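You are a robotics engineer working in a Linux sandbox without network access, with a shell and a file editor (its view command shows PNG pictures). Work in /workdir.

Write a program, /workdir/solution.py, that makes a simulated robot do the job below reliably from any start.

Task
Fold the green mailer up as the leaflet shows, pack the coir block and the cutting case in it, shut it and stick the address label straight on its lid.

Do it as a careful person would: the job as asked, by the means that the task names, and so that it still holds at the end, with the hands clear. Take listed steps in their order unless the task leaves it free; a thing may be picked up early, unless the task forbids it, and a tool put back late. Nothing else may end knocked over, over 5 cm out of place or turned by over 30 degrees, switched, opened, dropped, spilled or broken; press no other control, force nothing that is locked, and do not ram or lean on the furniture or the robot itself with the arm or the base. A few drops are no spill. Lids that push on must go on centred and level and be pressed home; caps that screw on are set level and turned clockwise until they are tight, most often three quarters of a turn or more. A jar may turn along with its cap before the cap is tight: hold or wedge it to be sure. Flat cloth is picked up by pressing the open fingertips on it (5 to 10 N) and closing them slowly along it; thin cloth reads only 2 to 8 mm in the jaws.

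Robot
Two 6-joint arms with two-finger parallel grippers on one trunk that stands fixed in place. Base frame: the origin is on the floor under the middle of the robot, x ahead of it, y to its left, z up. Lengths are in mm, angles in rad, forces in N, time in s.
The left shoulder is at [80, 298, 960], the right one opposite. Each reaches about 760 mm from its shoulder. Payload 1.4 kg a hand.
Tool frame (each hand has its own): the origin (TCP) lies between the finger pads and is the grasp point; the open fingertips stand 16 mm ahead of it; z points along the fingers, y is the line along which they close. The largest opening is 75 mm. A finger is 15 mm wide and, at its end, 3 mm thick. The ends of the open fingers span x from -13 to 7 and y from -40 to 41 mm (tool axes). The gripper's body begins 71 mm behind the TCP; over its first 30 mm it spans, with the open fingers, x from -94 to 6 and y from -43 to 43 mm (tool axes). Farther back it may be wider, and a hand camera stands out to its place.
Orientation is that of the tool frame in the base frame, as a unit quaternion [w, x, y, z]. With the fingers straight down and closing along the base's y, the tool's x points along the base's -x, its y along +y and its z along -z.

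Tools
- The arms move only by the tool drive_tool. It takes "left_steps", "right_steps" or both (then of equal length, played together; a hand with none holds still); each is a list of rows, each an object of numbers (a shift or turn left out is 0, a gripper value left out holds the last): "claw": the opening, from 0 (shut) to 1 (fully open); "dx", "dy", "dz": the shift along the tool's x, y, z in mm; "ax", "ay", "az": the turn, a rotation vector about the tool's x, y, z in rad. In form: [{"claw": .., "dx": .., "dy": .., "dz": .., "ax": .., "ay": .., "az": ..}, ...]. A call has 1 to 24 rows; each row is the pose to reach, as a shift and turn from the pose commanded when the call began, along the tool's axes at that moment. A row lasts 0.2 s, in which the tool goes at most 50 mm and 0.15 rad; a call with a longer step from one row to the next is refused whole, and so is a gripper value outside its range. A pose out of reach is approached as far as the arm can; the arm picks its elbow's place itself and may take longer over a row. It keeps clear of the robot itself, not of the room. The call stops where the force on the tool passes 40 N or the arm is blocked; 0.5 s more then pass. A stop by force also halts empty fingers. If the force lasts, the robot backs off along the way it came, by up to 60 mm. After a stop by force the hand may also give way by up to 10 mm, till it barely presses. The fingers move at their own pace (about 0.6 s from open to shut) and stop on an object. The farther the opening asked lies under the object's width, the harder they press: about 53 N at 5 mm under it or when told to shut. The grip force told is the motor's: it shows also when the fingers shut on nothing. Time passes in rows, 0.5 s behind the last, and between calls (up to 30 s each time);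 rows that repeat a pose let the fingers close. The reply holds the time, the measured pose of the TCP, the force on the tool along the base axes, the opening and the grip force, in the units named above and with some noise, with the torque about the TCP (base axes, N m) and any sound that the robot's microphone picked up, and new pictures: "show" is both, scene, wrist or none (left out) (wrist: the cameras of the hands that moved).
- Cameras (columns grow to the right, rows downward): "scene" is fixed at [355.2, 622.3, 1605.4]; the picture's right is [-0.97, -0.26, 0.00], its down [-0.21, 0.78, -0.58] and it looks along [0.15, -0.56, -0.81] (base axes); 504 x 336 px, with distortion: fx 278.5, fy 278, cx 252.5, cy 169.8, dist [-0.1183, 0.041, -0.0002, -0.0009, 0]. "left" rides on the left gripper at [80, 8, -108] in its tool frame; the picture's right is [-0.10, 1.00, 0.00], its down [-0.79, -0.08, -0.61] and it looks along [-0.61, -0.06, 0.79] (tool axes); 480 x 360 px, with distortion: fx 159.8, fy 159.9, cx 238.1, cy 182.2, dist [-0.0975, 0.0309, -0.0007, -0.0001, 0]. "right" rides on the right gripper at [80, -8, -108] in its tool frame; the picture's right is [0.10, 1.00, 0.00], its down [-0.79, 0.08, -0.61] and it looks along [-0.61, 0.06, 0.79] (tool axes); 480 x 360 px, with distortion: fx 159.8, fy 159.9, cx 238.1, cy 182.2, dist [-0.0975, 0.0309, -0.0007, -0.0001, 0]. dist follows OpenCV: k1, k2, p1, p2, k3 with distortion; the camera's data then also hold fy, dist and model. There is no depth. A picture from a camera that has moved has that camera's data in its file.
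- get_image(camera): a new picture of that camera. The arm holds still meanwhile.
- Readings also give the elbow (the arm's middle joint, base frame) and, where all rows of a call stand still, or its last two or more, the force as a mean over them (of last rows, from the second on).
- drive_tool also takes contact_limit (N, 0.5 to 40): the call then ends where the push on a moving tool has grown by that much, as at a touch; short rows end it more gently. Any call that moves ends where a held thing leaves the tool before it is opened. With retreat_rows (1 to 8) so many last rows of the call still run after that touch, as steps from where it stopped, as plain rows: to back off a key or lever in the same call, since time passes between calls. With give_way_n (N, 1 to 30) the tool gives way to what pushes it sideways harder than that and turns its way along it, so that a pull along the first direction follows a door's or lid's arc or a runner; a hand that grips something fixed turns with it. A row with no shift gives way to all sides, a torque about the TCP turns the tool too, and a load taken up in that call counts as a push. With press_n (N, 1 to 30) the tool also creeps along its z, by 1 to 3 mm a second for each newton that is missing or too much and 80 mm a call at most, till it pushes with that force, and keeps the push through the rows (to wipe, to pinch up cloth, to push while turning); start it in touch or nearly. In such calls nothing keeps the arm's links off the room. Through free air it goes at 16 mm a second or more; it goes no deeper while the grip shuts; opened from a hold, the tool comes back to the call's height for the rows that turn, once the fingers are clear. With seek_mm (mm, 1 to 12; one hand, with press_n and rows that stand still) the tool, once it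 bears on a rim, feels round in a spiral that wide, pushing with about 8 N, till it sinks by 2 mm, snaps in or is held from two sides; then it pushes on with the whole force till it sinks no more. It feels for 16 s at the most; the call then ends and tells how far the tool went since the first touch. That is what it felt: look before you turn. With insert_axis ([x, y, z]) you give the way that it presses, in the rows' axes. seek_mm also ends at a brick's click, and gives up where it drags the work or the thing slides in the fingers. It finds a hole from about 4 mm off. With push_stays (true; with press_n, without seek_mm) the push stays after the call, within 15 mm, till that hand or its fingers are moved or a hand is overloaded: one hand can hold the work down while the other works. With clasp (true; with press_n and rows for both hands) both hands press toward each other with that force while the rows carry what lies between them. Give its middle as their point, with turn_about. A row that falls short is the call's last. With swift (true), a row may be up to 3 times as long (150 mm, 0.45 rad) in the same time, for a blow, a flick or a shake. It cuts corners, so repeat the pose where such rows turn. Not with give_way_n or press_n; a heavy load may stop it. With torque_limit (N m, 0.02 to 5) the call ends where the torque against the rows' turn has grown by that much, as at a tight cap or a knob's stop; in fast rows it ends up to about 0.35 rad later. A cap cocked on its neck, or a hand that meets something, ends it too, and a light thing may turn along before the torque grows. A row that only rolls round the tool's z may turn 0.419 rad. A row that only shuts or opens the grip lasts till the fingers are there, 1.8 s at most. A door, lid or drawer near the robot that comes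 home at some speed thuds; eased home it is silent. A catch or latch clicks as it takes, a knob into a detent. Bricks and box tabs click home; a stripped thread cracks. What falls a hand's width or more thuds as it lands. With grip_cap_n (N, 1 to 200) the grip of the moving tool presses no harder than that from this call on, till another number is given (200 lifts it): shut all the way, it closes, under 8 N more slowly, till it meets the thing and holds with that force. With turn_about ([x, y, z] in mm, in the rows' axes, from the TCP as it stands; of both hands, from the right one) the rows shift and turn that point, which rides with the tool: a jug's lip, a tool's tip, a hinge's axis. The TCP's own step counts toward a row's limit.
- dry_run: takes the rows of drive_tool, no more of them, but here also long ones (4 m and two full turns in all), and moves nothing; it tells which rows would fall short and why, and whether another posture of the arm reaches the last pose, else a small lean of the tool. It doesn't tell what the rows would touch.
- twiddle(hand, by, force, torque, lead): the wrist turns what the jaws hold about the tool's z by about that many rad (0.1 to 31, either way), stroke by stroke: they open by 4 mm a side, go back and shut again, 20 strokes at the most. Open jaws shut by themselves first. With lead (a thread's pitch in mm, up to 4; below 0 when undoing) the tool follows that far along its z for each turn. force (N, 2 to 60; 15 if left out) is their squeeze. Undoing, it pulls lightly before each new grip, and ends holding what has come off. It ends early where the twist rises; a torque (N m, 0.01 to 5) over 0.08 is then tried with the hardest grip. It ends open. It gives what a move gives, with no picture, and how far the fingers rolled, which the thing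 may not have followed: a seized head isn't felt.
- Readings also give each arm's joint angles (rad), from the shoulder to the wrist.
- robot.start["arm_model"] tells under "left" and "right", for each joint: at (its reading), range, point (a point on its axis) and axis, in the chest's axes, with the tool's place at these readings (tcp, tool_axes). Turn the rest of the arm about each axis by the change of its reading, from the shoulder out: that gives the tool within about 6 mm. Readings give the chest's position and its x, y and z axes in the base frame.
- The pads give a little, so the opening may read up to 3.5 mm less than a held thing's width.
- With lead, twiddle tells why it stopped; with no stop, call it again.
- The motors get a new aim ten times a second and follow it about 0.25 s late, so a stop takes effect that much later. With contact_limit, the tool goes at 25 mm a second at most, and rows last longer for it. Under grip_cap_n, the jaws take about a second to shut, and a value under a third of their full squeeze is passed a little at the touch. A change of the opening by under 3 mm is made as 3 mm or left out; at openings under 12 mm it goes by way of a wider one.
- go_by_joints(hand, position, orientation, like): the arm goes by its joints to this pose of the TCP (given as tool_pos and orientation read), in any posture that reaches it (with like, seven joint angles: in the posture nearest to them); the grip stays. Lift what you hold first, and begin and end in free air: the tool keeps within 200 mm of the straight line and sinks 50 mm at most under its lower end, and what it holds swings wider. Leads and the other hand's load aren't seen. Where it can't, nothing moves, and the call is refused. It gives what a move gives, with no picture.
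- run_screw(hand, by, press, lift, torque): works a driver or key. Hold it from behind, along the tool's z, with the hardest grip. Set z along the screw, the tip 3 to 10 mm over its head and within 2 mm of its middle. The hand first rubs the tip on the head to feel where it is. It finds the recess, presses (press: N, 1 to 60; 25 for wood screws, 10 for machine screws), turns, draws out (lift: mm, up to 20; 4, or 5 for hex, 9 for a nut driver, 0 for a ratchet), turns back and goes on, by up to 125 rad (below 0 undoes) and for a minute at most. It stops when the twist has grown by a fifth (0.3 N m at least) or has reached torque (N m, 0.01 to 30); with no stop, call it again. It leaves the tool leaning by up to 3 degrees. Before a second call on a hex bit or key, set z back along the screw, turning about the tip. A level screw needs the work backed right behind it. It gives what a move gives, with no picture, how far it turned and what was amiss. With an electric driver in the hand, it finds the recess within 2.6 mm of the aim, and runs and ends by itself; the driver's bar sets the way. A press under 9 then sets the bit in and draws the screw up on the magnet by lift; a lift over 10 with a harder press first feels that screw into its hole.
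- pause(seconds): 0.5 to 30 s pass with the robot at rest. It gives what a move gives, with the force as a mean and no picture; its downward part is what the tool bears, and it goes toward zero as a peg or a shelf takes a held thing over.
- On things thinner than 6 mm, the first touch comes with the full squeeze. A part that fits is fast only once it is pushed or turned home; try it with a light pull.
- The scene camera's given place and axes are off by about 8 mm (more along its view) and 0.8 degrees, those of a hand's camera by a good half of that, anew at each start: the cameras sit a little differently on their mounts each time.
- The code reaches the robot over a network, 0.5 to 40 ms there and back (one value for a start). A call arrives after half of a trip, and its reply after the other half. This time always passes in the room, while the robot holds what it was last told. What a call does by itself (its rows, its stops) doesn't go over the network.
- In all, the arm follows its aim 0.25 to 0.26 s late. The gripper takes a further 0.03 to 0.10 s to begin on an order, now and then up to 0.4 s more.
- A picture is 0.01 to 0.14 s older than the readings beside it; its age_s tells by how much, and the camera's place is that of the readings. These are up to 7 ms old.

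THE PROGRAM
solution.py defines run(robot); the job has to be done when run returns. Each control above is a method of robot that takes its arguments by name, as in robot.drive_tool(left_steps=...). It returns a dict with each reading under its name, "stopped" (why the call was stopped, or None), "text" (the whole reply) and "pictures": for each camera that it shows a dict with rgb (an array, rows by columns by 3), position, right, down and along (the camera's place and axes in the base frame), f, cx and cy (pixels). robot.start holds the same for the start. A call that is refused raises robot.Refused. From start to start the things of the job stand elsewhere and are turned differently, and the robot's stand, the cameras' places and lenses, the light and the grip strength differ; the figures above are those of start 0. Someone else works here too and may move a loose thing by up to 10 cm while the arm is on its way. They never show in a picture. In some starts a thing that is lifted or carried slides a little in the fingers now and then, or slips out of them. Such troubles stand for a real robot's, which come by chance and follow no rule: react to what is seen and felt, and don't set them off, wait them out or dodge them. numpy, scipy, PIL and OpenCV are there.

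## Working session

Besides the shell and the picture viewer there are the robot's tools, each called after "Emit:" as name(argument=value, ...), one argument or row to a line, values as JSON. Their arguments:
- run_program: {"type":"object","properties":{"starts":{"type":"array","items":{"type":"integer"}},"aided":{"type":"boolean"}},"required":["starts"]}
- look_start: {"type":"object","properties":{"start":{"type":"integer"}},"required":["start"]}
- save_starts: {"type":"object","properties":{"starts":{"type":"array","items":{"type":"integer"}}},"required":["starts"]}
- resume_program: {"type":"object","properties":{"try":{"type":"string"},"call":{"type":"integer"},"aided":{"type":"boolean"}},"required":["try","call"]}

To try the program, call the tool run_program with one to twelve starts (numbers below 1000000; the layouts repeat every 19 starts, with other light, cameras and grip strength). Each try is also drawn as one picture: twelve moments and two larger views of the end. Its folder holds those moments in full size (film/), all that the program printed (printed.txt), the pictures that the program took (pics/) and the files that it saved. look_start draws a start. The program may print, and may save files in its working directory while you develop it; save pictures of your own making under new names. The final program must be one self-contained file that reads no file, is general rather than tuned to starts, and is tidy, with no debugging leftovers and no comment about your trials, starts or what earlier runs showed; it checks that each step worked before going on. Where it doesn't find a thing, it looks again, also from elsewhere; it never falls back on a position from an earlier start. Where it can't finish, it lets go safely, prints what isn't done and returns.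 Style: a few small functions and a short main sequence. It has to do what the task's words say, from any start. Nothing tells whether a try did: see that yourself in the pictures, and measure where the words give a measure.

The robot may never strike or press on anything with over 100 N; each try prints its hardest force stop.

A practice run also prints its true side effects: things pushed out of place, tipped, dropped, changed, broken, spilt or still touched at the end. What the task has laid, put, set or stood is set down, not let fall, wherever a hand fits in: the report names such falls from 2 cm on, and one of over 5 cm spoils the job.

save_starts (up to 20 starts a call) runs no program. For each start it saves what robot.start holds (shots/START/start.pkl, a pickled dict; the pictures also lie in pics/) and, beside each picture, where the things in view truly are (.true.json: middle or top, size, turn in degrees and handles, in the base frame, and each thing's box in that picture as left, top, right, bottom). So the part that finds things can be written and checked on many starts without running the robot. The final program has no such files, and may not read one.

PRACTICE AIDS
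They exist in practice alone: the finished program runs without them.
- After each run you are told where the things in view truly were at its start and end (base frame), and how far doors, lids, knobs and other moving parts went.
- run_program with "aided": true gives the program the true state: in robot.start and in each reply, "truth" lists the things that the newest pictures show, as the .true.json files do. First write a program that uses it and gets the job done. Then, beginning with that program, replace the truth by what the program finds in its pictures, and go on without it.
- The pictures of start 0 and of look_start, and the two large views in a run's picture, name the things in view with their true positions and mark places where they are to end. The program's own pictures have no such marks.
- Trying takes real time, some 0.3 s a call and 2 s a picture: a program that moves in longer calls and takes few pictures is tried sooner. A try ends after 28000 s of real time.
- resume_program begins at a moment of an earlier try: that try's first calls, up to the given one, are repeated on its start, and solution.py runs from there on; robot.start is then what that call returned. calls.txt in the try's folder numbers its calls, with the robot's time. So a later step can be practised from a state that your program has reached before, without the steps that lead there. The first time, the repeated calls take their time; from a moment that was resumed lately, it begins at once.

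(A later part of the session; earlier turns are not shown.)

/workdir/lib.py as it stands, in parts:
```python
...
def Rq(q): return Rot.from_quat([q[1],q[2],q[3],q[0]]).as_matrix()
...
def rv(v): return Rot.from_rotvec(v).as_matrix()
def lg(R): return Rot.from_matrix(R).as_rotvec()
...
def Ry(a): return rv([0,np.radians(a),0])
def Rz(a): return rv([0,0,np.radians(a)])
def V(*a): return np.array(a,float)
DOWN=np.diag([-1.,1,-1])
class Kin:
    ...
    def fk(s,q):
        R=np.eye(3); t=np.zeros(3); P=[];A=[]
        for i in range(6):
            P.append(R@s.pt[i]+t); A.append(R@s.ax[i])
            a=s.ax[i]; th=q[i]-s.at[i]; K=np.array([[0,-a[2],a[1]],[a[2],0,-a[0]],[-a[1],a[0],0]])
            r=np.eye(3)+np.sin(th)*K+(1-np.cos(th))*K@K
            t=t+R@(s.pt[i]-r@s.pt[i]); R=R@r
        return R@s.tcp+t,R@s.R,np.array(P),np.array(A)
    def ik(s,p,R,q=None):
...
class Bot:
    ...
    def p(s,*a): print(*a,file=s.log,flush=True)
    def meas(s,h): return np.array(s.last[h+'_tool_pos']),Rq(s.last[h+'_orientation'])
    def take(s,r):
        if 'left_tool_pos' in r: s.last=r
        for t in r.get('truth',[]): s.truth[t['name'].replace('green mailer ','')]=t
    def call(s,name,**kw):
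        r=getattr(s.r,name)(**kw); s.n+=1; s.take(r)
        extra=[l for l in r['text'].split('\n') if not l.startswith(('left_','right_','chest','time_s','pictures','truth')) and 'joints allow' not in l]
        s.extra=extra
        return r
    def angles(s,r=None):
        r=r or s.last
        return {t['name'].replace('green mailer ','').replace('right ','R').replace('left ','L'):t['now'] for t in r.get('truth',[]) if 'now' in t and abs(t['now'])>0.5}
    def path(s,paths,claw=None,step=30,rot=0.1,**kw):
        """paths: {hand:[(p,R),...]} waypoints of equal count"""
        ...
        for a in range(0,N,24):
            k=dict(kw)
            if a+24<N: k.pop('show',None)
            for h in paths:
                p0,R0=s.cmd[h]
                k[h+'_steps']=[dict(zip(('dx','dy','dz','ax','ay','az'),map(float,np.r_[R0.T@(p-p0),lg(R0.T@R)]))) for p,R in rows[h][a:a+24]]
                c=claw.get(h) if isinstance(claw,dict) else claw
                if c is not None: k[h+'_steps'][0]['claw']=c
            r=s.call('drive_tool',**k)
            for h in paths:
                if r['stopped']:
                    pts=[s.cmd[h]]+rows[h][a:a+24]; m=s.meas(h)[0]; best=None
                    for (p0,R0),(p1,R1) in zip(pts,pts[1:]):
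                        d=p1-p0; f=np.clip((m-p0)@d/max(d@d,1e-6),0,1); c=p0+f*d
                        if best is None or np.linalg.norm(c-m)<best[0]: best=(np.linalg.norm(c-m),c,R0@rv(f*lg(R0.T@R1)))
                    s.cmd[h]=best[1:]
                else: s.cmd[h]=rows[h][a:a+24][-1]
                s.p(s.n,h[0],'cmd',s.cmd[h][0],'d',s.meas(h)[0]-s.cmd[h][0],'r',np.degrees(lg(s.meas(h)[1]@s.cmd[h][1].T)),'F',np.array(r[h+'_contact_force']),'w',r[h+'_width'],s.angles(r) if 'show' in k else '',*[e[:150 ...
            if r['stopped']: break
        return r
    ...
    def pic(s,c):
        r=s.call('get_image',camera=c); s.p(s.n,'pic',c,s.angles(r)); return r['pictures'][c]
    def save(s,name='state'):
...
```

View /workdir/tmp/c.png

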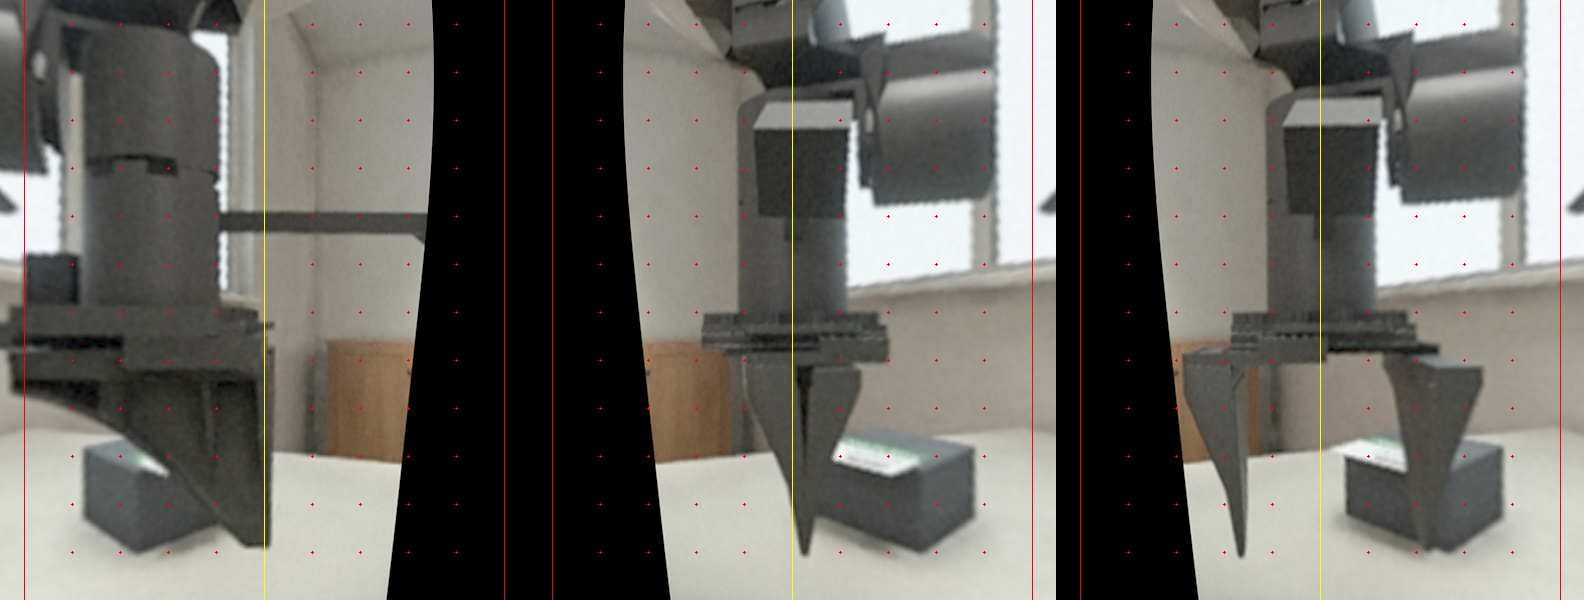

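```bash
cd /workdir
cat > mot.py <<'E'
from lib import *
J6=[0,1,3,4,5,6]
LAG=V(4,14,10,11,8,9)/1000
KP=V(80,80,80,10,10,10)*1000
TIP=V(0,0,16)
def tool(z,x):
    z=np.array(z,float); z/=np.linalg.norm(z); x=np.array(x,float); x-=z*(x@z); x/=np.linalg.norm(x); return np.array([x,np.cross(z,x),z]).T
def aim(lu=0,lv=0,yaw=0): return rv(np.radians([-lv,lu,0]))@Rz(yaw)@DOWN
sin=lambda a: np.sin(np.radians(a)); cos=lambda a: np.cos(np.radians(a))
def W(p=None,R=None,F=(0,0,0),claw=None): return dict(p=p,R=R,F=np.array(F,float),claw=claw)
class Arm:
    def __init__(s,h,st):
        s.h=h; s.s=1 if h=='left' else -1; s.pt=TIP; s.k=Kin(st['arm_model'][h]); s.off=np.zeros(6); s.B=np.eye(3); s.t=np.zeros(3); s.read(st)
        s.qc=s.q.copy(); s.qd=s.q.copy(); s.dir=np.zeros(6); s.bias=np.zeros(6); s.push=np.zeros(3); s.claw=1.
    def read(s,r):
        s.q=s.k.ik(np.array(r[s.h+'_tool_pos']),Rq(r[s.h+'_orientation']),np.array(r[s.h+'_joint angles'])[J6])[0]
        s.width=r[s.h+'_width']; s.F=np.array(r[s.h+'_contact_force'])
    def tip(s,q=None):
        p,R=s.k.fk((s.q if q is None else q)+s.off)[:2]; return s.B@(p+R@s.pt)+s.t,s.B@R
    @property
    def goal(s): return s.tip(s.qd)
    def use(s,*pt): s.pt=V(*pt)
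    def solve(s,p,R,q=None):
        q,e=s.k.ik(s.B.T@(p-R@s.pt-s.t),s.B.T@R,(s.qd if q is None else q)+s.off)
        q=q-s.off
        if e>1 or (q<s.k.rng[:,0]).any() or (q>s.k.rng[:,1]).any(): raise RuntimeError(f'{s.h} cannot reach {p} {q*57.3} {e}')
        return q
    def jac(s,q):
        p,R,P,A=s.k.fk(q); return np.cross(A,p+R@s.pt-P)
    def felt(s): return np.linalg.lstsq(s.jac(s.q)/KP[:,None],s.qc-LAG*s.dir-s.q,rcond=None)[0]
class Rig(Bot):
    M=np.eye(3); C=np.zeros(3); dry=None
    def __init__(s,robot):
        super().__init__(robot); s.A={h:Arm(h,robot.start) for h in('left','right')}; s.L,s.R=s.A['left'],s.A['right']
    def take(s,r):
        super().take(r)
        if hasattr(s,'A') and 'left_tool_pos' in r:
            for a in s.A.values(): a.read(r)
    def play(s,qs,tag='',**kw):
        """qs: {arm:[(q,F,claw)...]}"""
        rows={}
        for a,Q in qs.items():
            rows[a]=[]
            for q,F,claw in Q:
                a.dir=np.clip(a.dir+(q-a.qd)/0.002,-1,1); a.qd=q; a.push=F; a.claw=claw
                rows[a].append((q+LAG*a.dir+a.bias+a.jac(q)@F/KP,claw))
        if s.dry: return s.dry(s,qs,tag)
        N=len(next(iter(qs.values())))
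        for i0 in range(0,N,24):
            k=dict(kw)
            if i0+24<N: k.pop('show',None)
            for a in qs:
                p0,R0=a.k.fk(a.qc)[:2]; k[a.h+'_steps']=[]
                for qc,claw in rows[a][i0:i0+24]:
                    p,R=a.k.fk(qc)[:2]; a.qc=qc
                    k[a.h+'_steps'].append(dict(zip(('dx','dy','dz','ax','ay','az','claw'),map(float,np.r_[R0.T@(p-p0),lg(R0.T@R),claw]))))
            r=s.call('drive_tool',**k)
            if r['stopped'] or i0+24>=N:
                for a in qs:
                    p,R=a.tip(); g=a.goal
                    s.p(s.n,tag,a.h[0],s.loc(g[0]).round().astype(int),'d',s.M.T@(p-g[0]),'f',s.M.T@a.felt(),'w',a.width,*[e[:150] for e in s.extra])
                if 'show' in k: s.p('   ',s.state())
            if r['stopped']: raise RuntimeError(r['stopped'])
        return r
    def state(s,r=None):
        r=r or s.last; t=[t for t in r.get('truth',[]) if t['name']=='green mailer']
        return ' '.join(f'{k.replace(" wall","")}:{v:.0f}' for k,v in s.angles(r).items())+(f' | box {t[0]["centre"]} {t[0]["yaw"]} tilt {t[0]["tilt"]}' if t else '')
    def pic(s,c):
        if s.dry: return
        r=s.call('get_image',camera=c); s.p(s.n,'pic',c,s.state(r)); return r['pictures'][c]
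    def pause(s,t):
        if not s.dry: s.call('pause',seconds=t)
    def loc(s,p): return s.M.T@(p-s.C)
    def P(s,*a): return s.C+s.M@V(*a)
    def move(s,paths,step=25,rot=0.09,**kw):
        """waypoints W(...) in the box frame"""
        qs={a:[] for a in paths}; cur={a:(*a.goal,a.push,a.claw) for a in paths}
        for i in range(max(map(len,paths.values()))):
            n=1; nxt={}
            for a in paths:
                w=paths[a][min(i,len(paths[a])-1)]; p0,R0,F0,c0=cur[a]
                p=p0 if w['p'] is None else s.C+s.M@np.array(w['p'],float); R=R0 if w['R'] is None else s.M@w['R']; F=s.M@w['F']
                nxt[a]=(p,R,F,c0 if w['claw'] is None else w['claw'])
                n=max(n,int(np.ceil(max(np.linalg.norm(p-p0)/step,np.linalg.norm(lg(R0.T@R))/rot,np.linalg.norm(F-F0)/3)-0.02)))
            for a,(p,R,F,c) in nxt.items():
                p0,R0,F0,c0=cur[a]; w=lg(R0.T@R)
                for t in np.arange(1,n+1)/n: qs[a].append((a.solve(p0+(p-p0)*t,R0@rv(w*t),qs[a][-1][0] if qs[a] else None),F0+(F-F0)*t,c0+(c-c0)*t))
            cur=nxt
        return s.play(qs,**kw)
    def go(s,a,*ws,**kw): return s.move({a:list(ws)},**kw)
    def fly(s,goals,**kw):
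        """joint-space move in free air"""
        Q={a:a.solve(s.C+s.M@np.array(w['p'],float),s.M@w['R'],V(a.qd[0],0.8,1.2,1.0,1.57,0.)) for a,w in goals.items()}
        n=max(int(max(abs(Q[a]-a.qd)@V(.55,.55,.45,.25,.2,.1)/0.06,np.linalg.norm(Q[a]-a.qd)/0.09))+1 for a in goals)
        for a in goals: a.bias=a.bias*0
        return s.play({a:[(a.qd+(Q[a]-a.qd)*t,np.zeros(3),a.claw if w['claw'] is None else w['claw']) for t in np.arange(1,n+1)/n] for a,w in goals.items()},**kw)
    def here(s,a): return s.loc(a.goal[0])
    def up(s,*arms,z=150,**kw): return s.move({a:[W(s.here(a)),W(np.r_[s.here(a)[:2],z])] for a in arms},**kw)
    def settle(s,a,tol=0.8,n=3,**kw):
        for i in range(n):
            if s.dry or np.linalg.norm(a.tip()[0]-a.goal[0])<tol: break
            e=a.qd-a.q; big=abs(e)>0.001
            same=np.sign(e)==np.sign(a.dir)
            a.bias=a.bias+np.where(big&same,e*0.8,0); a.dir=np.where(big,np.where(same,a.dir,0.7*np.sign(e)),a.dir)
            s.play({a:[(a.qd,a.push,a.claw)]},tag='settle',**kw)
    def reach(s,a,n,tol=0.8,tries=4,**kw):
        """raise or lower the push along n (box frame) until the tip is at its goal along n"""
        n=s.M@n
        for i in range(tries):
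            e=(a.goal[0]-a.tip()[0])@n
            if s.dry or abs(e)<tol: break
            j=a.jac(a.qd)@n
            s.play({a:[(a.qd,a.push+n*e/(j@(j/KP)),a.claw)]},tag='reach',**kw)
    def save(s,name='state'):
        if s.dry: return
        pickle.dump(({h:a.__dict__ for h,a in s.A.items()},s.n,s.truth,s.M,s.C),open(name+'.pkl','wb')); s.p('SAVED',name,s.n)
    def load(s,f):
        A,s.n,s.truth,s.M,s.C=pickle.load(open(f,'rb'))
        for h in A: s.A[h].__dict__.update(A[h])
    def sync(s,cam='scene'):
        """box pose from truth"""
        if s.dry: return
        s.truth={}; s.pic(cam); T=s.truth
        yaw=[np.arctan2(*(np.array(T[k]['axis'])[[1,0]]*g))+o for k,g,o in (('left outer wall',1,0),('right outer wall',-1,0),('front wall',1,-np.pi/2),('back wall',-1,-np.pi/2)) if k in T]
        loc={'left outer wall':(0,95.7),'right outer wall':(0,-95.7),'front wall':(-51.5,0),'back wall':(51.5,0)}
        M=rv([0,0,np.angle(np.exp(1j*np.array(yaw)).sum())])
        c=[np.array(T[k]['pivot'])-M@V(*loc[k],0) for k in loc if k in T]+([np.array(T['green mailer']['centre'])] if 'green mailer' in T else [])
        s.M=M; s.C=np.r_[np.mean(c,0)[:2],735]; s.p('sync',s.C,np.degrees(lg(M)[2]).round(1))
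def start0(b):
    b.L.off=V(16.1,2.2,-2.5,26.6,42.9,-73.8)/1000; b.R.off=V(-4.1,11.3,-6.8,32,21.9,40.5)/1000
    for a,x in ((b.L,V(5.4,-2.5,-1.3,3.9,2.8,0.2)),(b.R,V(2.3,1.3,-0.3,-4,0,4.2))):
        a.B=rv(x[3:]/1000); a.t=V(463,121,735)+x[:3]-a.B@V(463,121,735)
    b.M=Rz(7.6); b.C=V(463,121,735)
E
cat > dry.py <<'E'
#!/usr/bin/env python3
"""offline check of solution.py: reach, joint margins, hand-hand and hand-table clearance"""
import sys,pickle,os,runpy
sys.path.insert(0,'/workdir')
from mot import *
from scipy.spatial import ConvexHull
def box(x,y,h): return np.array([(a,b,16-c) for a in x for b in y for c in h],float)
def parts(w):
    out=[]
    for g in (1,-1):
        f=lambda h,x,t: box((x,5),(g*w/2,g*(w/2+t)),(h,))
        out+=[np.vstack([f(0,-6,2.5),f(22,-24,5.5)]),np.vstack([f(22,-24,5.5),f(65,-72,23),f(77,-95,23)])]
    return out+[box((-98,6),(-43,43),(77,100)),box((-72,-16),(-28,28),(100,225)),box((65,100),(-18,18),(112,152)),box((-16,70),(-5,5),(130,140))]
def dense(H):
    i,j=np.triu_indices(len(H),1); return np.vstack([H[i]+(H[j]-H[i])*t for t in (0,.2,.4,.6,.8,1)])
def hand(a,q,claw):
    p,R,P,A=a.k.fk(q+a.off); Hs=[p+H@R.T for H in parts(claw*75)]
    cube=lambda c,r: c+r*np.array([(x,y,z) for x in(-1,1) for y in(-1,1) for z in(-1,1)])
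    Hs+=[np.vstack([cube(P[4],26),cube(P[4]+A[4]*22,26)]),np.vstack([cube(P[3],28),cube(P[2],28)])]
    return [H@a.B.T+a.t for H in Hs]
def gap(A,B):
    X=np.vstack([dense(H) for H in A]); g=1e9
    for H in B:
        E=ConvexHull(H).equations; g=min(g,(X@E[:,:3].T+E[:,3]).max(1).min())
    return g
def dry(s,qs,tag):
    N=len(next(iter(qs.values()))); g=1e9; low={a:1e9 for a in qs}; mar={a:(1e9,0) for a in qs}
    for i in list(range(0,N,2))+[N-1]:
        st={a:(qs[a][i][0],qs[a][i][2]) if a in qs else (a.qd,a.claw) for a in s.A.values()}
        H={a:hand(a,*st[a]) for a in st}; g=min(g,gap(H[s.L],H[s.R]),gap(H[s.R],H[s.L]))
        for a in qs:
            low[a]=min(low[a],min(h[:,2].min() for k,h in enumerate(H[a]) if k not in(0,2) and k>3)-735)
            q=st[a][0]; m=np.minimum(q-a.k.rng[:,0],a.k.rng[:,1]-q); mar[a]=min(mar[a],(np.degrees(m.min()),m.argmin()))
    for a in qs: a.q=a.qd
    print(f'{tag:10s} gap {g:4.0f}',*[f'| {a.h[0]} {s.here(a).round().astype(int)} low {low[a]:.0f} margin {mar[a][0]:.0f}(j{mar[a][1]}) q {np.degrees(a.qd).round().astype(int)}' for a in qs])
class Fake: start=pickle.load(open('/workdir/shots/0/start.pkl','rb'))
if __name__=='__main__':
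    Rig.dry=staticmethod(dry); os.chdir('/workdir/tmp'); runpy.run_path('/workdir/solution.py')['run'](Fake())
E
chmod +x dry.py
cat > solution.py <<'E'
import sys
sys.path.insert(0,'/workdir')
from mot import *
def run(robot):
    b=Rig(robot); start0(b); L,R=b.L,b.R
    b.fly({L:W((20,85,120),aim(-10,15),claw=0),R:W((0,-110,120),aim(-15,-15),claw=0)},tag='above')
    pl,pr=V(20,85,3),V(0,-110,3); F=(0,0,-8)
    b.move({L:[W(pl+(0,0,10)),W(pl),W(pl,F=F)],R:[W(pr+(0,0,10)),W(pr),W(pr,F=F)]},tag='press')
    b.M=np.eye(3); b.C=V(425,90,735)
    b.move({L:[W(pl,aim(-10,15),F=F)],R:[W(pr,aim(-15,-15),F=F)]},step=8,tag='slide')
    b.up(L,R,z=100); b.sync(); b.save('s1')
    # hold, lift the flap's side edge
    b.go(R,W((0,-80,40),aim(-10,-25)),W((0,-80,3)),W(F=(0,0,-20)),tag='hold')
    L.use(0,37.5,16)
    T=aim(-35,8); H=V(51.5,0,1.5); e=V(228,80,0)
    b.fly({L:W(e+(0,8,60),T,claw=1)},tag='over')
    b.go(L,W(e+(0,8,8))); b.settle(L)
    b.go(L,W(e+(0,6,0),F=(0,0,-1)),W(e,F=(0,-5,-1)),step=3,tag='touch',show='wrist')
    for a in (5,12,20,30,38):
        b.go(L,W(H+Ry(-a)@(e-H),Ry(-a*0.7)@T,F=V(0,-5,0)+Ry(-a)@V(0,0,1.3)),step=6,tag=f'arc{a}',show='wrist')
    b.pause(2); b.pic('scene')
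    b.go(L,W(b.here(L)+(0,10,0)),tag='off',show='both'); b.save()
E
./dry.py
```

```text
above      gap  142 | l [ 20  85 120] low 181 margin 7(j3) q [ 5 31 91 43 75 19] | r [   0 -110  120] low 179 margin 16(j3) q [32 47 63 47 81 24]
press      gap  142 | l [20 85  3] low 64 margin 49(j3) q [  5  43 100  22  75  19] | r [   0 -110    3] low 62 margin 45(j3) q [32 57 74 27 81 24]
slide      gap  142 | l [20 85  3] low 64 margin 67(j3) q [ 10  41 105  20  75  16] | r [   0 -110    3] low 62 margin 63(j3) q [33 44 99 14 84 32]
           gap  142 | l [ 20  85 100] low 64 margin 50(j3) q [10 29 98 38 75 16] | r [   0 -110  100] low 62 margin 57(j3) q [33 33 93 31 84 31]
hold       gap  114 | r [  0 -80   3] low 53 margin 61(j3) q [32 47 95 13 73 33]
over       gap   78 | l [228  88  60] low 96 margin 51(j3) q [13 59 60 24 88 18]
           gap   78 | l [228  88   8] low 44 margin 55(j1) q [13 63 63 16 88 18]
touch      gap   73 | l [228  80   0] low 36 margin 53(j1) q [14 65 62 16 89 19]
arc5       gap   73 | l [227  80  15] low 38 margin 55(j1) q [14 60 69 10 90 19]
arc12      gap   73 | l [224  80  37] low 45 margin 59(j1) q [15 54 78  2 91 18]
arc20      gap   66 | l [218  80  60] low 53 margin 65(j1) q [16 48 88 -7 92 17]
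arc30      gap   66 | l [205  80  88] low 62 margin 69(j3) q [ 17  41 100 -19  95  17]
arc38      gap   68 | l [191  80 109] low 71 margin 60(j3) q [ 18  36 109 -28  96  16]
off        gap   73 | l [191  90 109] low 76 margin 59(j3) q [ 16  35 110 -29  95  15]
```

Emit:
run_program(
  starts=[0],
  aided=true,
)

```text
start 0: the program ran to its end; ended at 32 s after 20 calls; force stops 0; side effects: swap box is still touched; picture: runs/016_start0/film.png
truly, at the start (base frame, mm): green mailer middle [463.0, 121.0, 736.0], turned -82.0 degrees; coir block middle [461.0, 426.0, 743.0], turned -86.0 degrees; green mailer inside top [467.0, 121.0, 738.0], turned -82.0 degrees; cutting case middle [566.0, 416.0, 743.0], turned 76.0 degrees; address label middle [530.0, -239.0, 810.0], turned -115.0 degrees; green mailer right front ear middle [399.0, -3.0, 736.0], turned to -0.0 degrees (shut 90.0, open 0.0); green mailer front wall middle [383.0, 110.0, 736.0], turned to 0.0 degrees (shut 90.0, open 0.0); green mailer right outer wall middle [480.0, -3.0, 736.0], turned to -0.0 degrees (shut 90.0, open 0.0); green mailer left front ear middle [369.0, 224.0, 736.0], turned to -0.0 degrees (shut 90.0, open 0.0); green mailer right wall top middle [484.0, -36.0, 736.0], turned to -0.0 degrees (shut 90.0, open 0.0); green mailer right inner wall middle [488.0, -68.0, 736.0], turned to -0.0 degrees (shut 90.0, open 0.0); green mailer left wall top middle [442.0, 278.0, 736.0], turned to -0.0 degrees (shut 90.0, open 0.0); green mailer left inner wall middle [438.0, 310.0, 736.0], turned to -0.0 degrees (shut 90.0, open 0.0); green mailer left outer wall middle [446.0, 245.0, 736.0], turned to -0.0 degrees (shut 90.0, open 0.0); green mailer right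 back ear middle [557.0, 18.0, 736.0], turned to 0.0 degrees (shut 90.0, open 0.0); green mailer left back ear middle [527.0, 245.0, 736.0], turned to 0.0 degrees (shut 90.0, open 0.0)
truly, at the end (base frame, mm): green mailer middle [449.0, 101.0, 736.0], turned -91.0 degrees; coir block middle [461.0, 426.0, 743.0], turned -86.0 degrees; green mailer inside top [453.0, 101.0, 738.0], turned -91.0 degrees; cutting case middle [566.0, 416.0, 743.0], turned 76.0 degrees; address label middle [530.0, -239.0, 810.0], turned -115.0 degrees; green mailer right outer wall middle [447.0, -25.0, 737.0], turned to 0.0 degrees (shut 90.0, open 0.0); green mailer right wall top middle [446.0, -58.0, 737.0], turned to 0.1 degrees (shut 90.0, open 0.0); green mailer right front ear middle [367.0, -12.0, 737.0], turned to 0.0 degrees (shut 90.0, open 0.0); green mailer right back ear middle [526.0, -16.0, 737.0], turned to 0.0 degrees (shut 90.0, open 0.0); green mailer right inner wall middle [445.0, -89.0, 737.0], turned to -0.0 degrees (shut 90.0, open 0.0); green mailer front wall middle [369.0, 103.0, 737.0], turned to 0.0 degrees (shut 90.0, open 0.0); green mailer left lid wing middle [612.0, 203.0, 737.0], turned to 0.0 degrees (shut 90.0, open 0.0); green mailer back wall middle [531.0, 99.0, 737.0], turned to 0.1 degrees (shut 90.0, open 0.0); green mailer lid middle [610.0, 97.0, 737.0], turned to -0.2 degrees (shut 90.0, open 0.0); green mailer left back ear middle [531.0, 214.0, 737.0], turned to 0.0 degrees (shut 90.0, open 0.0); green mailer tuck flap middle [686.0, 96.0, 737.0], turned to 0.1 degrees (shut 90.0, open 0.0)
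truly, parts that move: green mailer right front ear turns from 90 (shut) to 0 (open) degrees: -0 at the start, -0 to -0 on the way, 0 at the end; green mailer front wall turns from 90 (shut) to 0 (open) degrees: 0 at the start, 0 to 0 on the way, 0 at the end; green mailer right outer wall turns from 90 (shut) to 0 (open) degrees: -0 at the start, -0 to -0 on the way, 0 at the end; green mailer left front ear turns from 90 (shut) to 0 (open) degrees: -0 at the start, -0 to -0 on the way, 0 at the end; green mailer right wall top turns from 90 (shut) to 0 (open) degrees: -0 at the start, -0 to 0.1 on the way, 0.1 at the end; green mailer right inner wall turns from 90 (shut) to 0 (open) degrees: -0 at the start, -0 to -0 on the way, -0 at the end; green mailer left wall top turns from 90 (shut) to 0 (open) degrees: -0 at the start, -0 to -0 on the way, -0 at the end; green mailer left inner wall turns from 90 (shut) to 0 (open) degrees: -0 at the start, -0 to -0 on the way, -0 at the end
```

```bash
cd /workdir; cat > ll <<'E'
#!/bin/bash
d=$(ls -d /workdir/runs/* | sort -V | tail -1); [ -n "$1" ] && d=$(ls -d /workdir/runs/$1* | tail -1); echo $d; cut -c1-220 $d/log.txt | sed 's/  */ /g; s/\[ /[/g'
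E
chmod +x ll; ./ll
```

```text
/workdir/runs/016_start0
1 above l [20 85 120] d [2.4 0.8 0.1] f [-0. -0.1 -0.1] w 0.0
1 above r [0 -110 120] d [0.1 0.7 -0.1] f [0.1 -0. 0. ] w 0.0
2 press l [20 85 3] d [-0.4 0.9 -1.6] f [-0.2 0.1 -7.3] w 0.0
2 press r [0 -110 3] d [-2.9 -1.6 -1.4] f [0.2 0.1 -8. ] w 0.0
3 slide l [20 85 3] d [13.1 13.1 -0.1] f [-1.6 -2. -7.5] w 0.0
3 slide r [0 -110 3] d [12.7 5.9 0.6] f [-2. -1.9 -5.1] w 0.0
4 l [20 85 100] d [0. 2.2 -1.1] f [0. -0.4 0.2] w 0.0
4 r [0 -110 100] d [0.7 -1.4 -1. ] f [-0.2 -0. 0.3] w 0.0
5 pic scene | box [444.0, 103.0, 737.0] -88.0 tilt 0
sync [443.9 103. 735. ] 2.3
SAVED s1 5
6 hold r [0 -80 3] d [-6.3 -2.3 -5.1] f [0.1 -0.2 -19. ] w 0.0
7 over l [228 88 60] d [0.7 -1. 0.9] f [-0.4 0.4 0.1] w 74.9
8 l [228 88 8] d [-0.5 -0.6 1.2] f [-0.1 -0. -0.3] w 74.9
9 settle l [228 88 8] d [-0.9 1.4 -1.3] f [0.5 -0.1 -0.7] w 74.9
10 settle l [228 88 8] d [0.8 -0.9 1.2] f [0.4 -0.1 -1. ] w 74.9
11 settle l [228 88 8] d [1.2 1.1 1.5] f [0.9 -0.2 -1.3] w 74.9
12 touch l [228 80 0] d [2.8 -13.5 5.5] f [1. -3.7 -2.7] w 74.9
 | box [447.0, 102.0, 736.0] -89.0 tilt 0
13 arc5 l [227 80 15] d [7. -20.3 5.9] f [-1.2 -2.5 1.2] w 74.9
 lid:2 back:4 | box [449.0, 101.0, 736.0] -91.0 tilt 0
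14 arc12 l [224 80 37] d [3.3 -33.4 4.7] f [-2.1 -1. 1.8] w 74.9
 | box [449.0, 101.0, 736.0] -91.0 tilt 0
15 arc20 l [218 80 60] d [0.4 -41.4 7. ] f [-1. 0.1 0.7] w 74.9
 | box [449.0, 101.0, 736.0] -91.0 tilt 0
16 arc30 l [205 80 88] d [0. -41.1 5.9] f [-0.9 0.2 0.9] w 74.9
 | box [449.0, 101.0, 736.0] -91.0 tilt 0
17 arc38 l [191 80 109] d [-1.1 -41. 5.8] f [-0.6 0.2 0.6] w 74.9
 | box [449.0, 101.0, 736.0] -91.0 tilt 0
19 pic scene | box [449.0, 101.0, 736.0] -91.0 tilt 0
20 off l [191 90 109] d [1.6 -2. -3.1] f [-2.7 1. 1.6] w 74.9
 | box [449.0, 101.0, 736.0] -91.0 tilt 0
SAVED state 20
```

```bash
cd /workdir; cat > solution.py <<'E'
import sys
sys.path.insert(0,'/workdir')
from mot import *
def pry(b,a,e,out,H,T,N,Tn,ang,follow=1.0,steps=4):
    e=V(*e); out=V(*out); H=V(*H); ax=np.cross(out,[0,0,1])
    a.use(0,0,16)
    b.fly({a:W(e+out*10+(0,0,60),T,claw=0)},tag='over')
    b.go(a,W(e+out*8+(0,0,8)),W(e+out*8,F=(0,0,-1.5)),step=10,tag='down')
    ws=[W(e+out*2.5,F=(0,0,-1.5)),W(F=-out*N+(0,0,-1.5)),W(F=-out*N+(0,0,-1))]
    for t in np.linspace(0,1,steps+1)[1:]:
        Q=rv(ax*np.radians(ang*t)); ws.append(W(H+Q@(e+out*2.5-H),rv(ax*np.radians(ang*t*follow))@T,F=Q@(-out*N+(0,0,Tn))))
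    b.go(a,*ws,step=40,rot=0.14,tag='pry',show='wrist')
    b.go(a,W(b.here(a)+out*10),tag='off',show='wrist'); b.up(a,z=130)
def run(robot):
    b=Rig(robot); b.load('/workdir/runs/016_start0/s1.pkl'); L,R=b.L,b.R
    b.go(R,W((40,-80,40),aim(-10,-25)),W((40,-80,3)),W(F=(0,0,-25)),tag='hold')
    pry(b,L,(165,134.3,0),(0,1,0),(0,85,1.5),aim(-25,3),4,1.5,32)
    b.sync()
    pry(b,L,(20,219,0),(0,1,0),(0,95.7,1.5),aim(0,3),3.5,1.2,32)
    b.sync()
    pry(b,L,(-110,50,0),(-1,0,0),(-51.5,0,1.5),aim(-3,10,-90),7,3.5,32)
    b.pic('scene')
    b.save()
E
./dry.py
```

```text
hold       gap  104 | r [ 40 -80   3] low 53 margin 57(j3) q [29 60 70 27 71 28]
over       gap  110 | l [165 144  60] low 118 margin 51(j3) q [ 3 52 69 32 87 11]
down       gap  148 | l [165 142   0] low 58 margin 58(j3) q [ 3 58 73 23 87 11]
pry        gap   95 | l [165 130  28] low 58 margin 49(j3) q [ 15  66  55  39 121  10]
off        gap   99 | l [165 140  28] low 66 margin 49(j3) q [ 14  64  57  38 120   9]
           gap  104 | l [165 140 130] low 66 margin 32(j3) q [ 14  59  45  56 120   9]
over       gap  134 | l [ 20 229  60] low 135 margin 33(j3) q [-7 44 83 52 84  0]
down       gap  229 | l [ 20 227   0] low 75 margin 38(j3) q [-7 50 87 42 84  1]
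pry        gap  153 | l [ 20 203  67] low 75 margin 29(j3) q [  9  49  78  59 116  18]
off        gap  159 | l [ 20 213  67] low 113 margin 30(j3) q [  8  48  79  57 116  17]
           gap  165 | l [ 20 213 130] low 113 margin 19(j3) q [  8  44  72  69 116  17]
over       gap   47 | l [-120   50   60] low 132 margin 21(j3) q [ 32  15 128  27  81 -50]
down       gap   45 | l [-118   50    0] low 72 margin 44(j2) q [ 32  26 131  13  81 -50]
pry        gap   41 | l [-104   50   33] low 72 margin 25(j3) q [ 22  47  90  63  66 -62]
off        gap   42 | l [-114   50   33] low 77 margin 25(j3) q [ 23  45  94  62  66 -61]
           gap   43 | l [-114   50  130] low 77 margin 9(j3) q [ 23  35  86  79  66 -61]
```

Emit:
resume_program(
  try="016_start0",
  call=5,
  aided=true,
)

```text
start 0: the program ran to its end; ended at 45 s after 19 calls; force stops 0; side effects: swap box is still touched; picture: runs/017_start0/film.png
truly, at the start (base frame, mm): green mailer middle [463.0, 121.0, 736.0], turned -82.0 degrees; coir block middle [461.0, 426.0, 743.0], turned -86.0 degrees; green mailer inside top [467.0, 121.0, 738.0], turned -82.0 degrees; cutting case middle [566.0, 416.0, 743.0], turned 76.0 degrees; address label middle [530.0, -239.0, 810.0], turned -115.0 degrees; green mailer right front ear middle [399.0, -3.0, 736.0], turned to -0.0 degrees (shut 90.0, open 0.0); green mailer front wall middle [383.0, 110.0, 736.0], turned to 0.0 degrees (shut 90.0, open 0.0); green mailer right outer wall middle [480.0, -3.0, 736.0], turned to -0.0 degrees (shut 90.0, open 0.0); green mailer left front ear middle [369.0, 224.0, 736.0], turned to -0.0 degrees (shut 90.0, open 0.0); green mailer right wall top middle [484.0, -36.0, 736.0], turned to -0.0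 degrees (shut 90.0, open 0.0); green mailer right inner wall middle [488.0, -68.0, 736.0], turned to -0.0 degrees (shut 90.0, open 0.0); green mailer left wall top middle [442.0, 278.0, 736.0], turned to -0.0 degrees (shut 90.0, open 0.0); green mailer left inner wall middle [438.0, 310.0, 736.0], turned to -0.0 degrees (shut 90.0, open 0.0); green mailer left outer wall middle [446.0, 245.0, 736.0], turned to -0.0 degrees (shut 90.0, open 0.0); green mailer right back ear middle [557.0, 18.0, 736.0], turned to 0.0 degrees (shut 90.0, open 0.0); green mailer left back ear middle [527.0, 245.0, 736.0], turned to 0.0 degrees (shut 90.0, open 0.0)
truly, at the end (base frame, mm): green mailer middle [450.0, 105.0, 736.0], turned -91.0 degrees; coir block middle [461.0, 426.0, 743.0], turned -86.0 degrees; green mailer inside top [454.0, 105.0, 738.0], turned -91.0 degrees; cutting case middle [566.0, 416.0, 743.0], turned 76.0 degrees; address label middle [530.0, -239.0, 810.0], turned -115.0 degrees; green mailer right outer wall middle [447.0, -21.0, 737.0], turned to 0.0 degrees (shut 90.0, open 0.0); green mailer right back ear middle [527.0, -12.0, 737.0], turned to 0.0 degrees (shut 90.0, open 0.0); green mailer right wall top middle [446.0, -53.0, 737.0], turned to 0.1 degrees (shut 90.0, open 0.0); green mailer back wall middle [531.0, 103.0, 737.0], turned to 0.0 degrees (shut 90.0, open 0.0); green mailer right inner wall middle [446.0, -85.0, 737.0], turned to -0.0 degrees (shut 90.0, open 0.0); green mailer right front ear middle [368.0, -8.0, 737.0], turned to 0.0 degrees (shut 90.0, open 0.0); green mailer right lid wing middle [608.0, -4.0, 737.0], turned to 0.0 degrees (shut 90.0, open 0.0); green mailer front wall middle [369.0, 107.0, 737.0], turned to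 0.8 degrees (shut 90.0, open 0.0); green mailer lid middle [610.0, 102.0, 737.0], turned to -0.0 degrees (shut 90.0, open 0.0); green mailer left front ear middle [372.0, 221.0, 737.0], turned to 0.0 degrees (shut 90.0, open 0.0); green mailer left outer wall middle [452.0, 230.0, 737.0], turned to 0.1 degrees (shut 90.0, open 0.0)
truly, parts that move: green mailer right front ear turns from 90 (shut) to 0 (open) degrees: -0 at the start, -0 to -0 on the way, 0 at the end; green mailer front wall turns from 90 (shut) to 0 (open) degrees: 0 at the start, 0 to 0.8 on the way, 0.8 at the end; green mailer right outer wall turns from 90 (shut) to 0 (open) degrees: -0 at the start, -0 to -0 on the way, 0 at the end; green mailer left front ear turns from 90 (shut) to 0 (open) degrees: -0 at the start, -0 to -0 on the way, 0 at the end; green mailer right wall top turns from 90 (shut) to 0 (open) degrees: -0 at the start, -0 to 0.1 on the way, 0.1 at the end; green mailer right inner wall turns from 90 (shut) to 0 (open) degrees: -0 at the start, -0 to -0 on the way, -0 at the end; green mailer left wall top turns from 90 (shut) to 0 (open) degrees: -0 at the start, -0 to -0 on the way, -0 at the end; green mailer left inner wall turns from 90 (shut) to 0 (open) degrees: -0 at the start, -0 to 0.1 on the way, 0.1 at the end
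```

```bash
cd /workdir; ./ll
```

```text
/workdir/runs/017_start0
6 hold r [40 -80 3] d [-10.5 -4.2 -9. ] f [-0.1 -0.6 -23.6] w 0.0
7 over l [165 144 60] d [2.7 -0.2 2. ] f [-0.3 0.1 -0.2] w 0.0
8 down l [165 142 0] d [-2.5 0.1 1.3] f [1. -0.3 -2.6] w 0.0
9 pry l [165 130 28] d [2. -32.6 -4.5] f [-0.5 0.2 -0.4] w 0.0
 | box [446.0, 104.0, 736.0] -89.0 tilt 0
10 off l [165 140 28] d [-4.6 -1.8 -9.3] f [-0.3 0.1 2. ] w 0.0
 | box [446.0, 104.0, 736.0] -89.0 tilt 0
11 l [165 140 130] d [-2.1 -0.9 -4.2] f [-0.6 0.5 1.1] w 0.0
12 pic scene | box [446.0, 104.0, 736.0] -89.0 tilt 0
sync [446.3 103.9 735. ] 1.1
13 over l [20 229 60] d [0.5 0.8 -2.4] f [0.1 -0.1 0.9] w 0.0
14 down l [20 227 0] d [-0.8 0.5 -0.8] f [-0.1 0.1 -1.1] w 0.0
15 pry l [20 203 67] d [2.9 -20.9 -5.3] f [-0.1 0.4 -0.8] w 0.0
 | box [446.0, 104.0, 736.0] -89.0 tilt 0
16 off l [20 213 67] d [-1.7 1.1 -3.8] f [-0. -0.5 1.6] w 0.0
 | box [446.0, 104.0, 736.0] -89.0 tilt 0
17 l [20 213 130] d [-1.5 1.7 -1.2] f [0.1 -0.2 0.7] w 0.0
18 pic scene | box [446.0, 104.0, 736.0] -89.0 tilt 0
sync [446.2 103.8 735. ] 1.1
19 over l [-120 50 60] d [0.6 0.5 -0.1] f [-0.1 0.1 0.2] w 0.0
20 down l [-118 50 0] d [-3.7 3.6 -2.9] f [-0.1 -0.2 0.8] w 0.0
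21 pry l [-104 50 33] d [58.3 -9. -9.3] f [-0.1 0.1 0.6] w 0.0
 front:1 | box [450.0, 105.0, 736.0] -91.0 tilt 0
22 off l [-114 50 33] d [1.5 -0.7 -3.7] f [0.1 0.2 1.6] w 0.0
 front:1 | box [450.0, 105.0, 736.0] -91.0 tilt 0
23 l [-114 50 130] d [0.7 0.1 0.1] f [0. -0.2 -0.3] w 0.0
24 pic scene front:1 | box [450.0, 105.0, 736.0] -91.0 tilt 0
SAVED state 24
```

```bash
cd /workdir; cat > solution.py <<'E'
import sys
sys.path.insert(0,'/workdir')
from mot import *
def st(b):
    T=b.truth; return [T[k]['now'] for k in ('left outer wall','left wall top','left inner wall') if k in T]
def test(b,a,T,claw,N,tag):
    e=V(25,218.7,0); out=V(0,1,0)
    a.use(0,37.5,16) if claw else a.use(0,-2.5,16)
    b.go(a,W(e+out*8+(0,0,25),T,claw=claw),tag=tag)
    b.go(a,W(e+out*6+(0,0,6)),W(e+out*6,F=(0,0,-2)),step=6,tag='down')
    b.go(a,W(e,F=(0,0,-2)),W(F=-out*N+(0,0,-2)),W(F=-out*N+(0,0,-2)),step=3,tag='in')
    b.go(a,W(F=-out*N),W(e+(0,0,14),F=-out*N+(0,0,1)),step=7,tag='lift',show='wrist'); b.p(st(b))
    for t in (1,4):
        b.pause(t); b.pic('left'); b.p(st(b),b.loc(a.tip()[0]))
    b.go(a,W(e+(0,10,20)),tag='off')
def run(robot):
    b=Rig(robot); b.load('/workdir/runs/016_start0/s1.pkl'); L,R=b.L,b.R
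    b.go(R,W((20,-80,40),aim(-10,-25)),W((20,-80,3)),W(F=(0,0,-20)),tag='hold'); b.sync()
    b.fly({L:W((25,230,60),aim(0,0))})
    test(b,L,aim(0,0),0,4,'A')
    test(b,L,aim(0,10),0,4,'B')
    test(b,L,aim(0,25),0,4,'C')
    test(b,L,aim(0,6),1,4,'D')
    test(b,L,aim(0,20),1,4,'E')
    test(b,L,aim(0,-10),0,4,'F')
E
./dry.py | tail -3
```

```text
in         gap  203 | l [ 25 219   0] low 69 margin 45(j3) q [-1 51 85 43 97  7]
lift       gap  203 | l [ 25 219  14] low 69 margin 43(j3) q [-1 50 84 45 97  7]
off        gap  215 | l [ 25 229  20] low 86 margin 43(j3) q [-2 49 84 45 97  5]
```

Emit:
resume_program(
  try="016_start0",
  call=5,
  aided=true,
)

```text
start 0: the program ran to its end; ended at 90 s after 57 calls; force stops 0; side effects: swap box is still touched; picture: runs/018_start0/film.png
truly, at the start (base frame, mm): green mailer middle [463.0, 121.0, 736.0], turned -82.0 degrees; coir block middle [461.0, 426.0, 743.0], turned -86.0 degrees; green mailer inside top [467.0, 121.0, 738.0], turned -82.0 degrees; cutting case middle [566.0, 416.0, 743.0], turned 76.0 degrees; address label middle [530.0, -239.0, 810.0], turned -115.0 degrees; green mailer right front ear middle [399.0, -3.0, 736.0], turned to -0.0 degrees (shut 90.0, open 0.0); green mailer front wall middle [383.0, 110.0, 736.0], turned to 0.0 degrees (shut 90.0, open 0.0); green mailer right outer wall middle [480.0, -3.0, 736.0], turned to -0.0 degrees (shut 90.0, open 0.0); green mailer left front ear middle [369.0, 224.0, 736.0], turned to -0.0 degrees (shut 90.0, open 0.0); green mailer right wall top middle [484.0, -36.0, 736.0], turned to -0.0 degrees (shut 90.0, open 0.0); green mailer right inner wall middle [488.0, -68.0, 736.0], turned to -0.0 degrees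 (shut 90.0, open 0.0); green mailer left wall top middle [442.0, 278.0, 736.0], turned to -0.0 degrees (shut 90.0, open 0.0); green mailer left inner wall middle [438.0, 310.0, 736.0], turned to -0.0 degrees (shut 90.0, open 0.0); green mailer left outer wall middle [446.0, 245.0, 736.0], turned to -0.0 degrees (shut 90.0, open 0.0); green mailer right back ear middle [557.0, 18.0, 736.0], turned to 0.0 degrees (shut 90.0, open 0.0); green mailer left back ear middle [527.0, 245.0, 736.0], turned to 0.0 degrees (shut 90.0, open 0.0)
truly, at the end (base frame, mm): green mailer middle [444.0, 102.0, 736.0], turned -88.0 degrees; coir block middle [461.0, 426.0, 743.0], turned -86.0 degrees; green mailer inside top [448.0, 103.0, 738.0], turned -88.0 degrees; cutting case middle [566.0, 416.0, 743.0], turned 76.0 degrees; address label middle [530.0, -239.0, 810.0], turned -115.0 degrees; green mailer right outer wall middle [449.0, -23.0, 736.0], turned to 0.0 degrees (shut 90.0, open 0.0); green mailer left inner wall middle [437.0, 293.0, 737.0], turned to 0.8 degrees (shut 90.0, open 0.0); green mailer right back ear middle [528.0, -9.0, 737.0], turned to 0.0 degrees (shut 90.0, open 0.0); green mailer right wall top middle [450.0, -56.0, 737.0], turned to 0.1 degrees (shut 90.0, open 0.0); green mailer left wall top middle [438.0, 261.0, 737.0], turned to 0.7 degrees (shut 90.0, open 0.0); green mailer right front ear middle [369.0, -16.0, 737.0], turned to 0.0 degrees (shut 90.0, open 0.0); green mailer right inner wall middle [452.0, -88.0, 737.0], turned to -0.0 degrees (shut 90.0, open 0.0); green mailer left outer wall middle [439.0, 228.0, 736.0], turned to -0.0 degrees (shut 90.0, open 0.0); green mailer back wall middle [525.0, 106.0, 736.0], turned to 0.0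 degrees (shut 90.0, open 0.0); green mailer left back ear middle [519.0, 220.0, 737.0], turned to 0.0 degrees (shut 90.0, open 0.0); green mailer front wall middle [364.0, 99.0, 737.0], turned to 0.0 degrees (shut 90.0, open 0.0)
truly, parts that move: green mailer right front ear turns from 90 (shut) to 0 (open) degrees: -0 at the start, -0 to -0 on the way, 0 at the end; green mailer front wall turns from 90 (shut) to 0 (open) degrees: 0 at the start, 0 to 0 on the way, 0 at the end; green mailer right outer wall turns from 90 (shut) to 0 (open) degrees: -0 at the start, -0 to -0 on the way, 0 at the end; green mailer left front ear turns from 90 (shut) to 0 (open) degrees: -0 at the start, -0 to -0 on the way, 0 at the end; green mailer right wall top turns from 90 (shut) to 0 (open) degrees: -0 at the start, -0 to 0.1 on the way, 0.1 at the end; green mailer right inner wall turns from 90 (shut) to 0 (open) degrees: -0 at the start, -0 to -0 on the way, -0 at the end; green mailer left wall top turns from 90 (shut) to 0 (open) degrees: -0 at the start, -0 to 3.8 on the way, 0.7 at the end; green mailer left inner wall turns from 90 (shut) to 0 (open) degrees: -0 at the start, -0 to 3.5 on the way, 0.8 at the end
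```

```bash
cd /workdir; ./ll | grep -v 'pic left\|| box'
```

```text
/workdir/runs/018_start0
6 hold r [20 -80 3] d [-6.5 -2.3 -5.7] f [0. -0.3 -18.9] w 0.0
sync [443.8 103. 735. ] 2.3
8 l [25 230 60] d [-1.4 -0. -0.3] f [0.1 -0.1 0.1] w 0.0
9 A l [25 227 25] d [0.5 -0.3 0.3] f [-0. -0. -0.1] w 0.0
10 down l [25 225 0] d [-1.8 0.2 -1.2] f [-0.2 0. -1.3] w 0.0
11 in l [25 219 0] d [-2.1 2.8 -0.8] f [-0.2 -4.4 -1.4] w 0.0
12 lift l [25 219 14] d [-2.1 -2.9 0.3] f [0.4 -3.5 0.7] w 0.0
[3.7, 2.8, 2.6]
[3.7, 2.9, 2.7] [22.9 215.7 14.3]
[3.8, 3.2, 2.9] [23.2 215.8 15. ]
17 off l [25 229 20] d [0.3 0.8 -0.5] f [0.2 -0.3 0.1] w 0.0
18 B l [25 227 25] d [-0.4 1.1 0.3] f [0.1 -0.1 -0.3] w 0.0
19 down l [25 225 0] d [-1.6 1. -0.3] f [-0.1 -0.1 -1.7] w 0.0
20 in l [25 219 0] d [-1.2 -2.2 0.4] f [-0.1 -3.4 -2. ] w 0.0
21 lift l [25 219 14] d [-1.7 -3.3 -0.2] f [0.1 -3. 1. ] w 0.0
[4.1, 2.6, 2.3]
[4.1, 2.7, 2.4] [23.3 215.4 14. ]
[4.1, 3.0, 2.6] [23.4 215.4 14.7]
26 off l [25 229 20] d [-0.7 -2.4 -1.7] f [-0.2 0.6 0.9] w 0.0
27 C l [25 227 25] d [-1.4 0.3 -0.5] f [0.2 -0.2 0.2] w 0.0
28 down l [25 225 0] d [-1.5 -0.5 0.9] f [0.2 -0.1 -2.3] w 0.0
29 in l [25 219 0] d [-2. -2. 2.] f [0.1 -3.8 -2.6] w 0.0
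30 lift l [25 219 14] d [-2.6 -3. 1.8] f [0.3 -3.4 0.4] w 0.0
[4.3, 2.9, 2.5]
[4.3, 3.0, 2.6] [22.3 215.6 15.9]
[4.3, 3.2, 2.8] [22.5 215.5 16.2]
35 off l [25 229 20] d [1.5 -0.2 1. ] f [-0.1 0.1 -0.5] w 0.0
36 D l [25 227 25] d [-1. 0.1 -2.4] f [-0.2 0.1 1.2] w 74.9
37 down l [25 225 0] d [-2. 0.9 -0.7] f [-0.2 -0.2 -1.4] w 74.9
38 in l [25 219 0] d [-2.1 2.9 -0.7] f [-0.1 -4.3 -1.4] w 74.9
39 lift l [25 219 14] d [-2.7 -3.1 -1.9] f [0.5 -3.6 1.5] w 74.9
[4.1, 2.3, 1.9]
[4.4, 2.4, 2.1] [22.6 215.5 13.2]
[4.4, 2.8, 2.4] [22.8 215.1 13.7]
44 off l [25 229 20] d [0.4 0.6 -1.2] f [0.1 -0.1 0.5] w 74.9
45 E l [25 227 25] d [1.9 0.4 1.2] f [-0. -0.2 -0.5] w 74.9
46 down l [25 225 0] d [-1.3 0.1 0.1] f [-0.2 -0.1 -1.7] w 74.9
47 in l [25 219 0] d [-1.3 -2.5 0.9] f [-0.2 -3.5 -2.1] w 74.9
48 lift l [25 219 14] d [-2.1 -3.4 1.5] f [0.3 -3.5 0.4] w 74.9
[4.4, 2.8, 2.5]
[4.4, 2.9, 2.5] [22.8 215.2 15.4]
[4.4, 3.2, 2.8] [23. 215.1 15.9]
53 off l [25 229 20] d [-0.5 -0.4 -1.2] f [0. 0.3 0.5] w 74.9
54 F l [25 227 25] d [-0. -0.4 -1. ] f [-0.4 0.1 0.7] w 0.0
55 down l [25 225 0] d [-3.1 0.1 -1.5] f [0.1 -0.1 -1.3] w 0.0
56 in l [25 219 0] d [-3.3 -1.2 -1.1] f [0.4 -3.9 -1.8] w 0.0
57 lift l [25 219 14] d [-3.3 -2.7 1.1] f [0.3 -3.7 0.4] w 0.0
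[4.6, 3.5, 3.2]
[4.6, 3.5, 3.3] [21.7 215.9 15.2]
[4.6, 3.8, 3.5] [22.1 215.8 15.6]
62 off l [25 229 20] d [-1.5 1.2 -0.5] f [0.2 -0.2 0.2] w 0.0
```

```bash
cd /workdir; cat > solution.py <<'E'
import sys
sys.path.insert(0,'/workdir')
from mot import *
def pry(b,a,e,out,H,T,N,Tn,angs,follow=0.0):
    e=V(*e); out=V(*out); H=V(*H); ax=np.cross(out,[0,0,1])
    a.use(0,0,16); e=e+out*2.5
    b.fly({a:W(e+out*10+(0,0,50),T,claw=0)},tag='over')
    b.go(a,W(e+out*5+(0,0,6)),W(e+out*5,F=(0,0,-2)),step=10,tag='down')
    b.go(a,W(e,F=(0,0,-1)),W(F=-out*N+(0,0,-1)),W(F=-out*N+(0,0,-.5)),step=3,tag='in')
    for t in angs:
        Q=rv(ax*np.radians(t))
        b.go(a,W(H+Q@(e-H),rv(ax*np.radians(t*follow))@T,F=Q@(-out*N+(0,0,Tn))),step=6,tag=f'arc{t}',show='wrist')
        if (b.M.T@(a.tip()[0]-a.goal[0]))@out<-18: break
    b.go(a,W(b.here(a)+out*10),tag='off',show='wrist'); b.up(a,z=110)
def run(robot):
    b=Rig(robot); b.load('/workdir/runs/016_start0/s1.pkl'); L,R=b.L,b.R
    b.go(R,W((35,-80,40),aim(-10,-25)),W((35,-80,3)),W(F=(0,0,-20)),tag='hold'); b.sync()
    pry(b,L,(25,219,0),(0,1,0),(0,95.7,1.5),aim(0,15),4,1.2,(7,13,19,25,32))
    b.sync()
    pry(b,L,(165,134.3,0),(0,1,0),(0,85,1.5),aim(-25,15),4,1.5,(10,20,30,40,50))
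    b.sync()
    pry(b,L,(75,140,0),(0,1,0),(0,92.4,1.5),aim(-5,15),4,1.5,(10,20,30,40,50))
    b.save()
E
./dry.py | tail -3
```

```text
arc50      gap  151 | l [ 75 126  39] low 98 margin 41(j3) q [ 1 53 72 47 73  9]
off        gap  154 | l [ 75 136  39] low 101 margin 41(j3) q [ 0 53 72 47 73  8]
           gap  154 | l [ 75 136 110] low 101 margin 28(j3) q [ 0 48 65 60 73  8]
```

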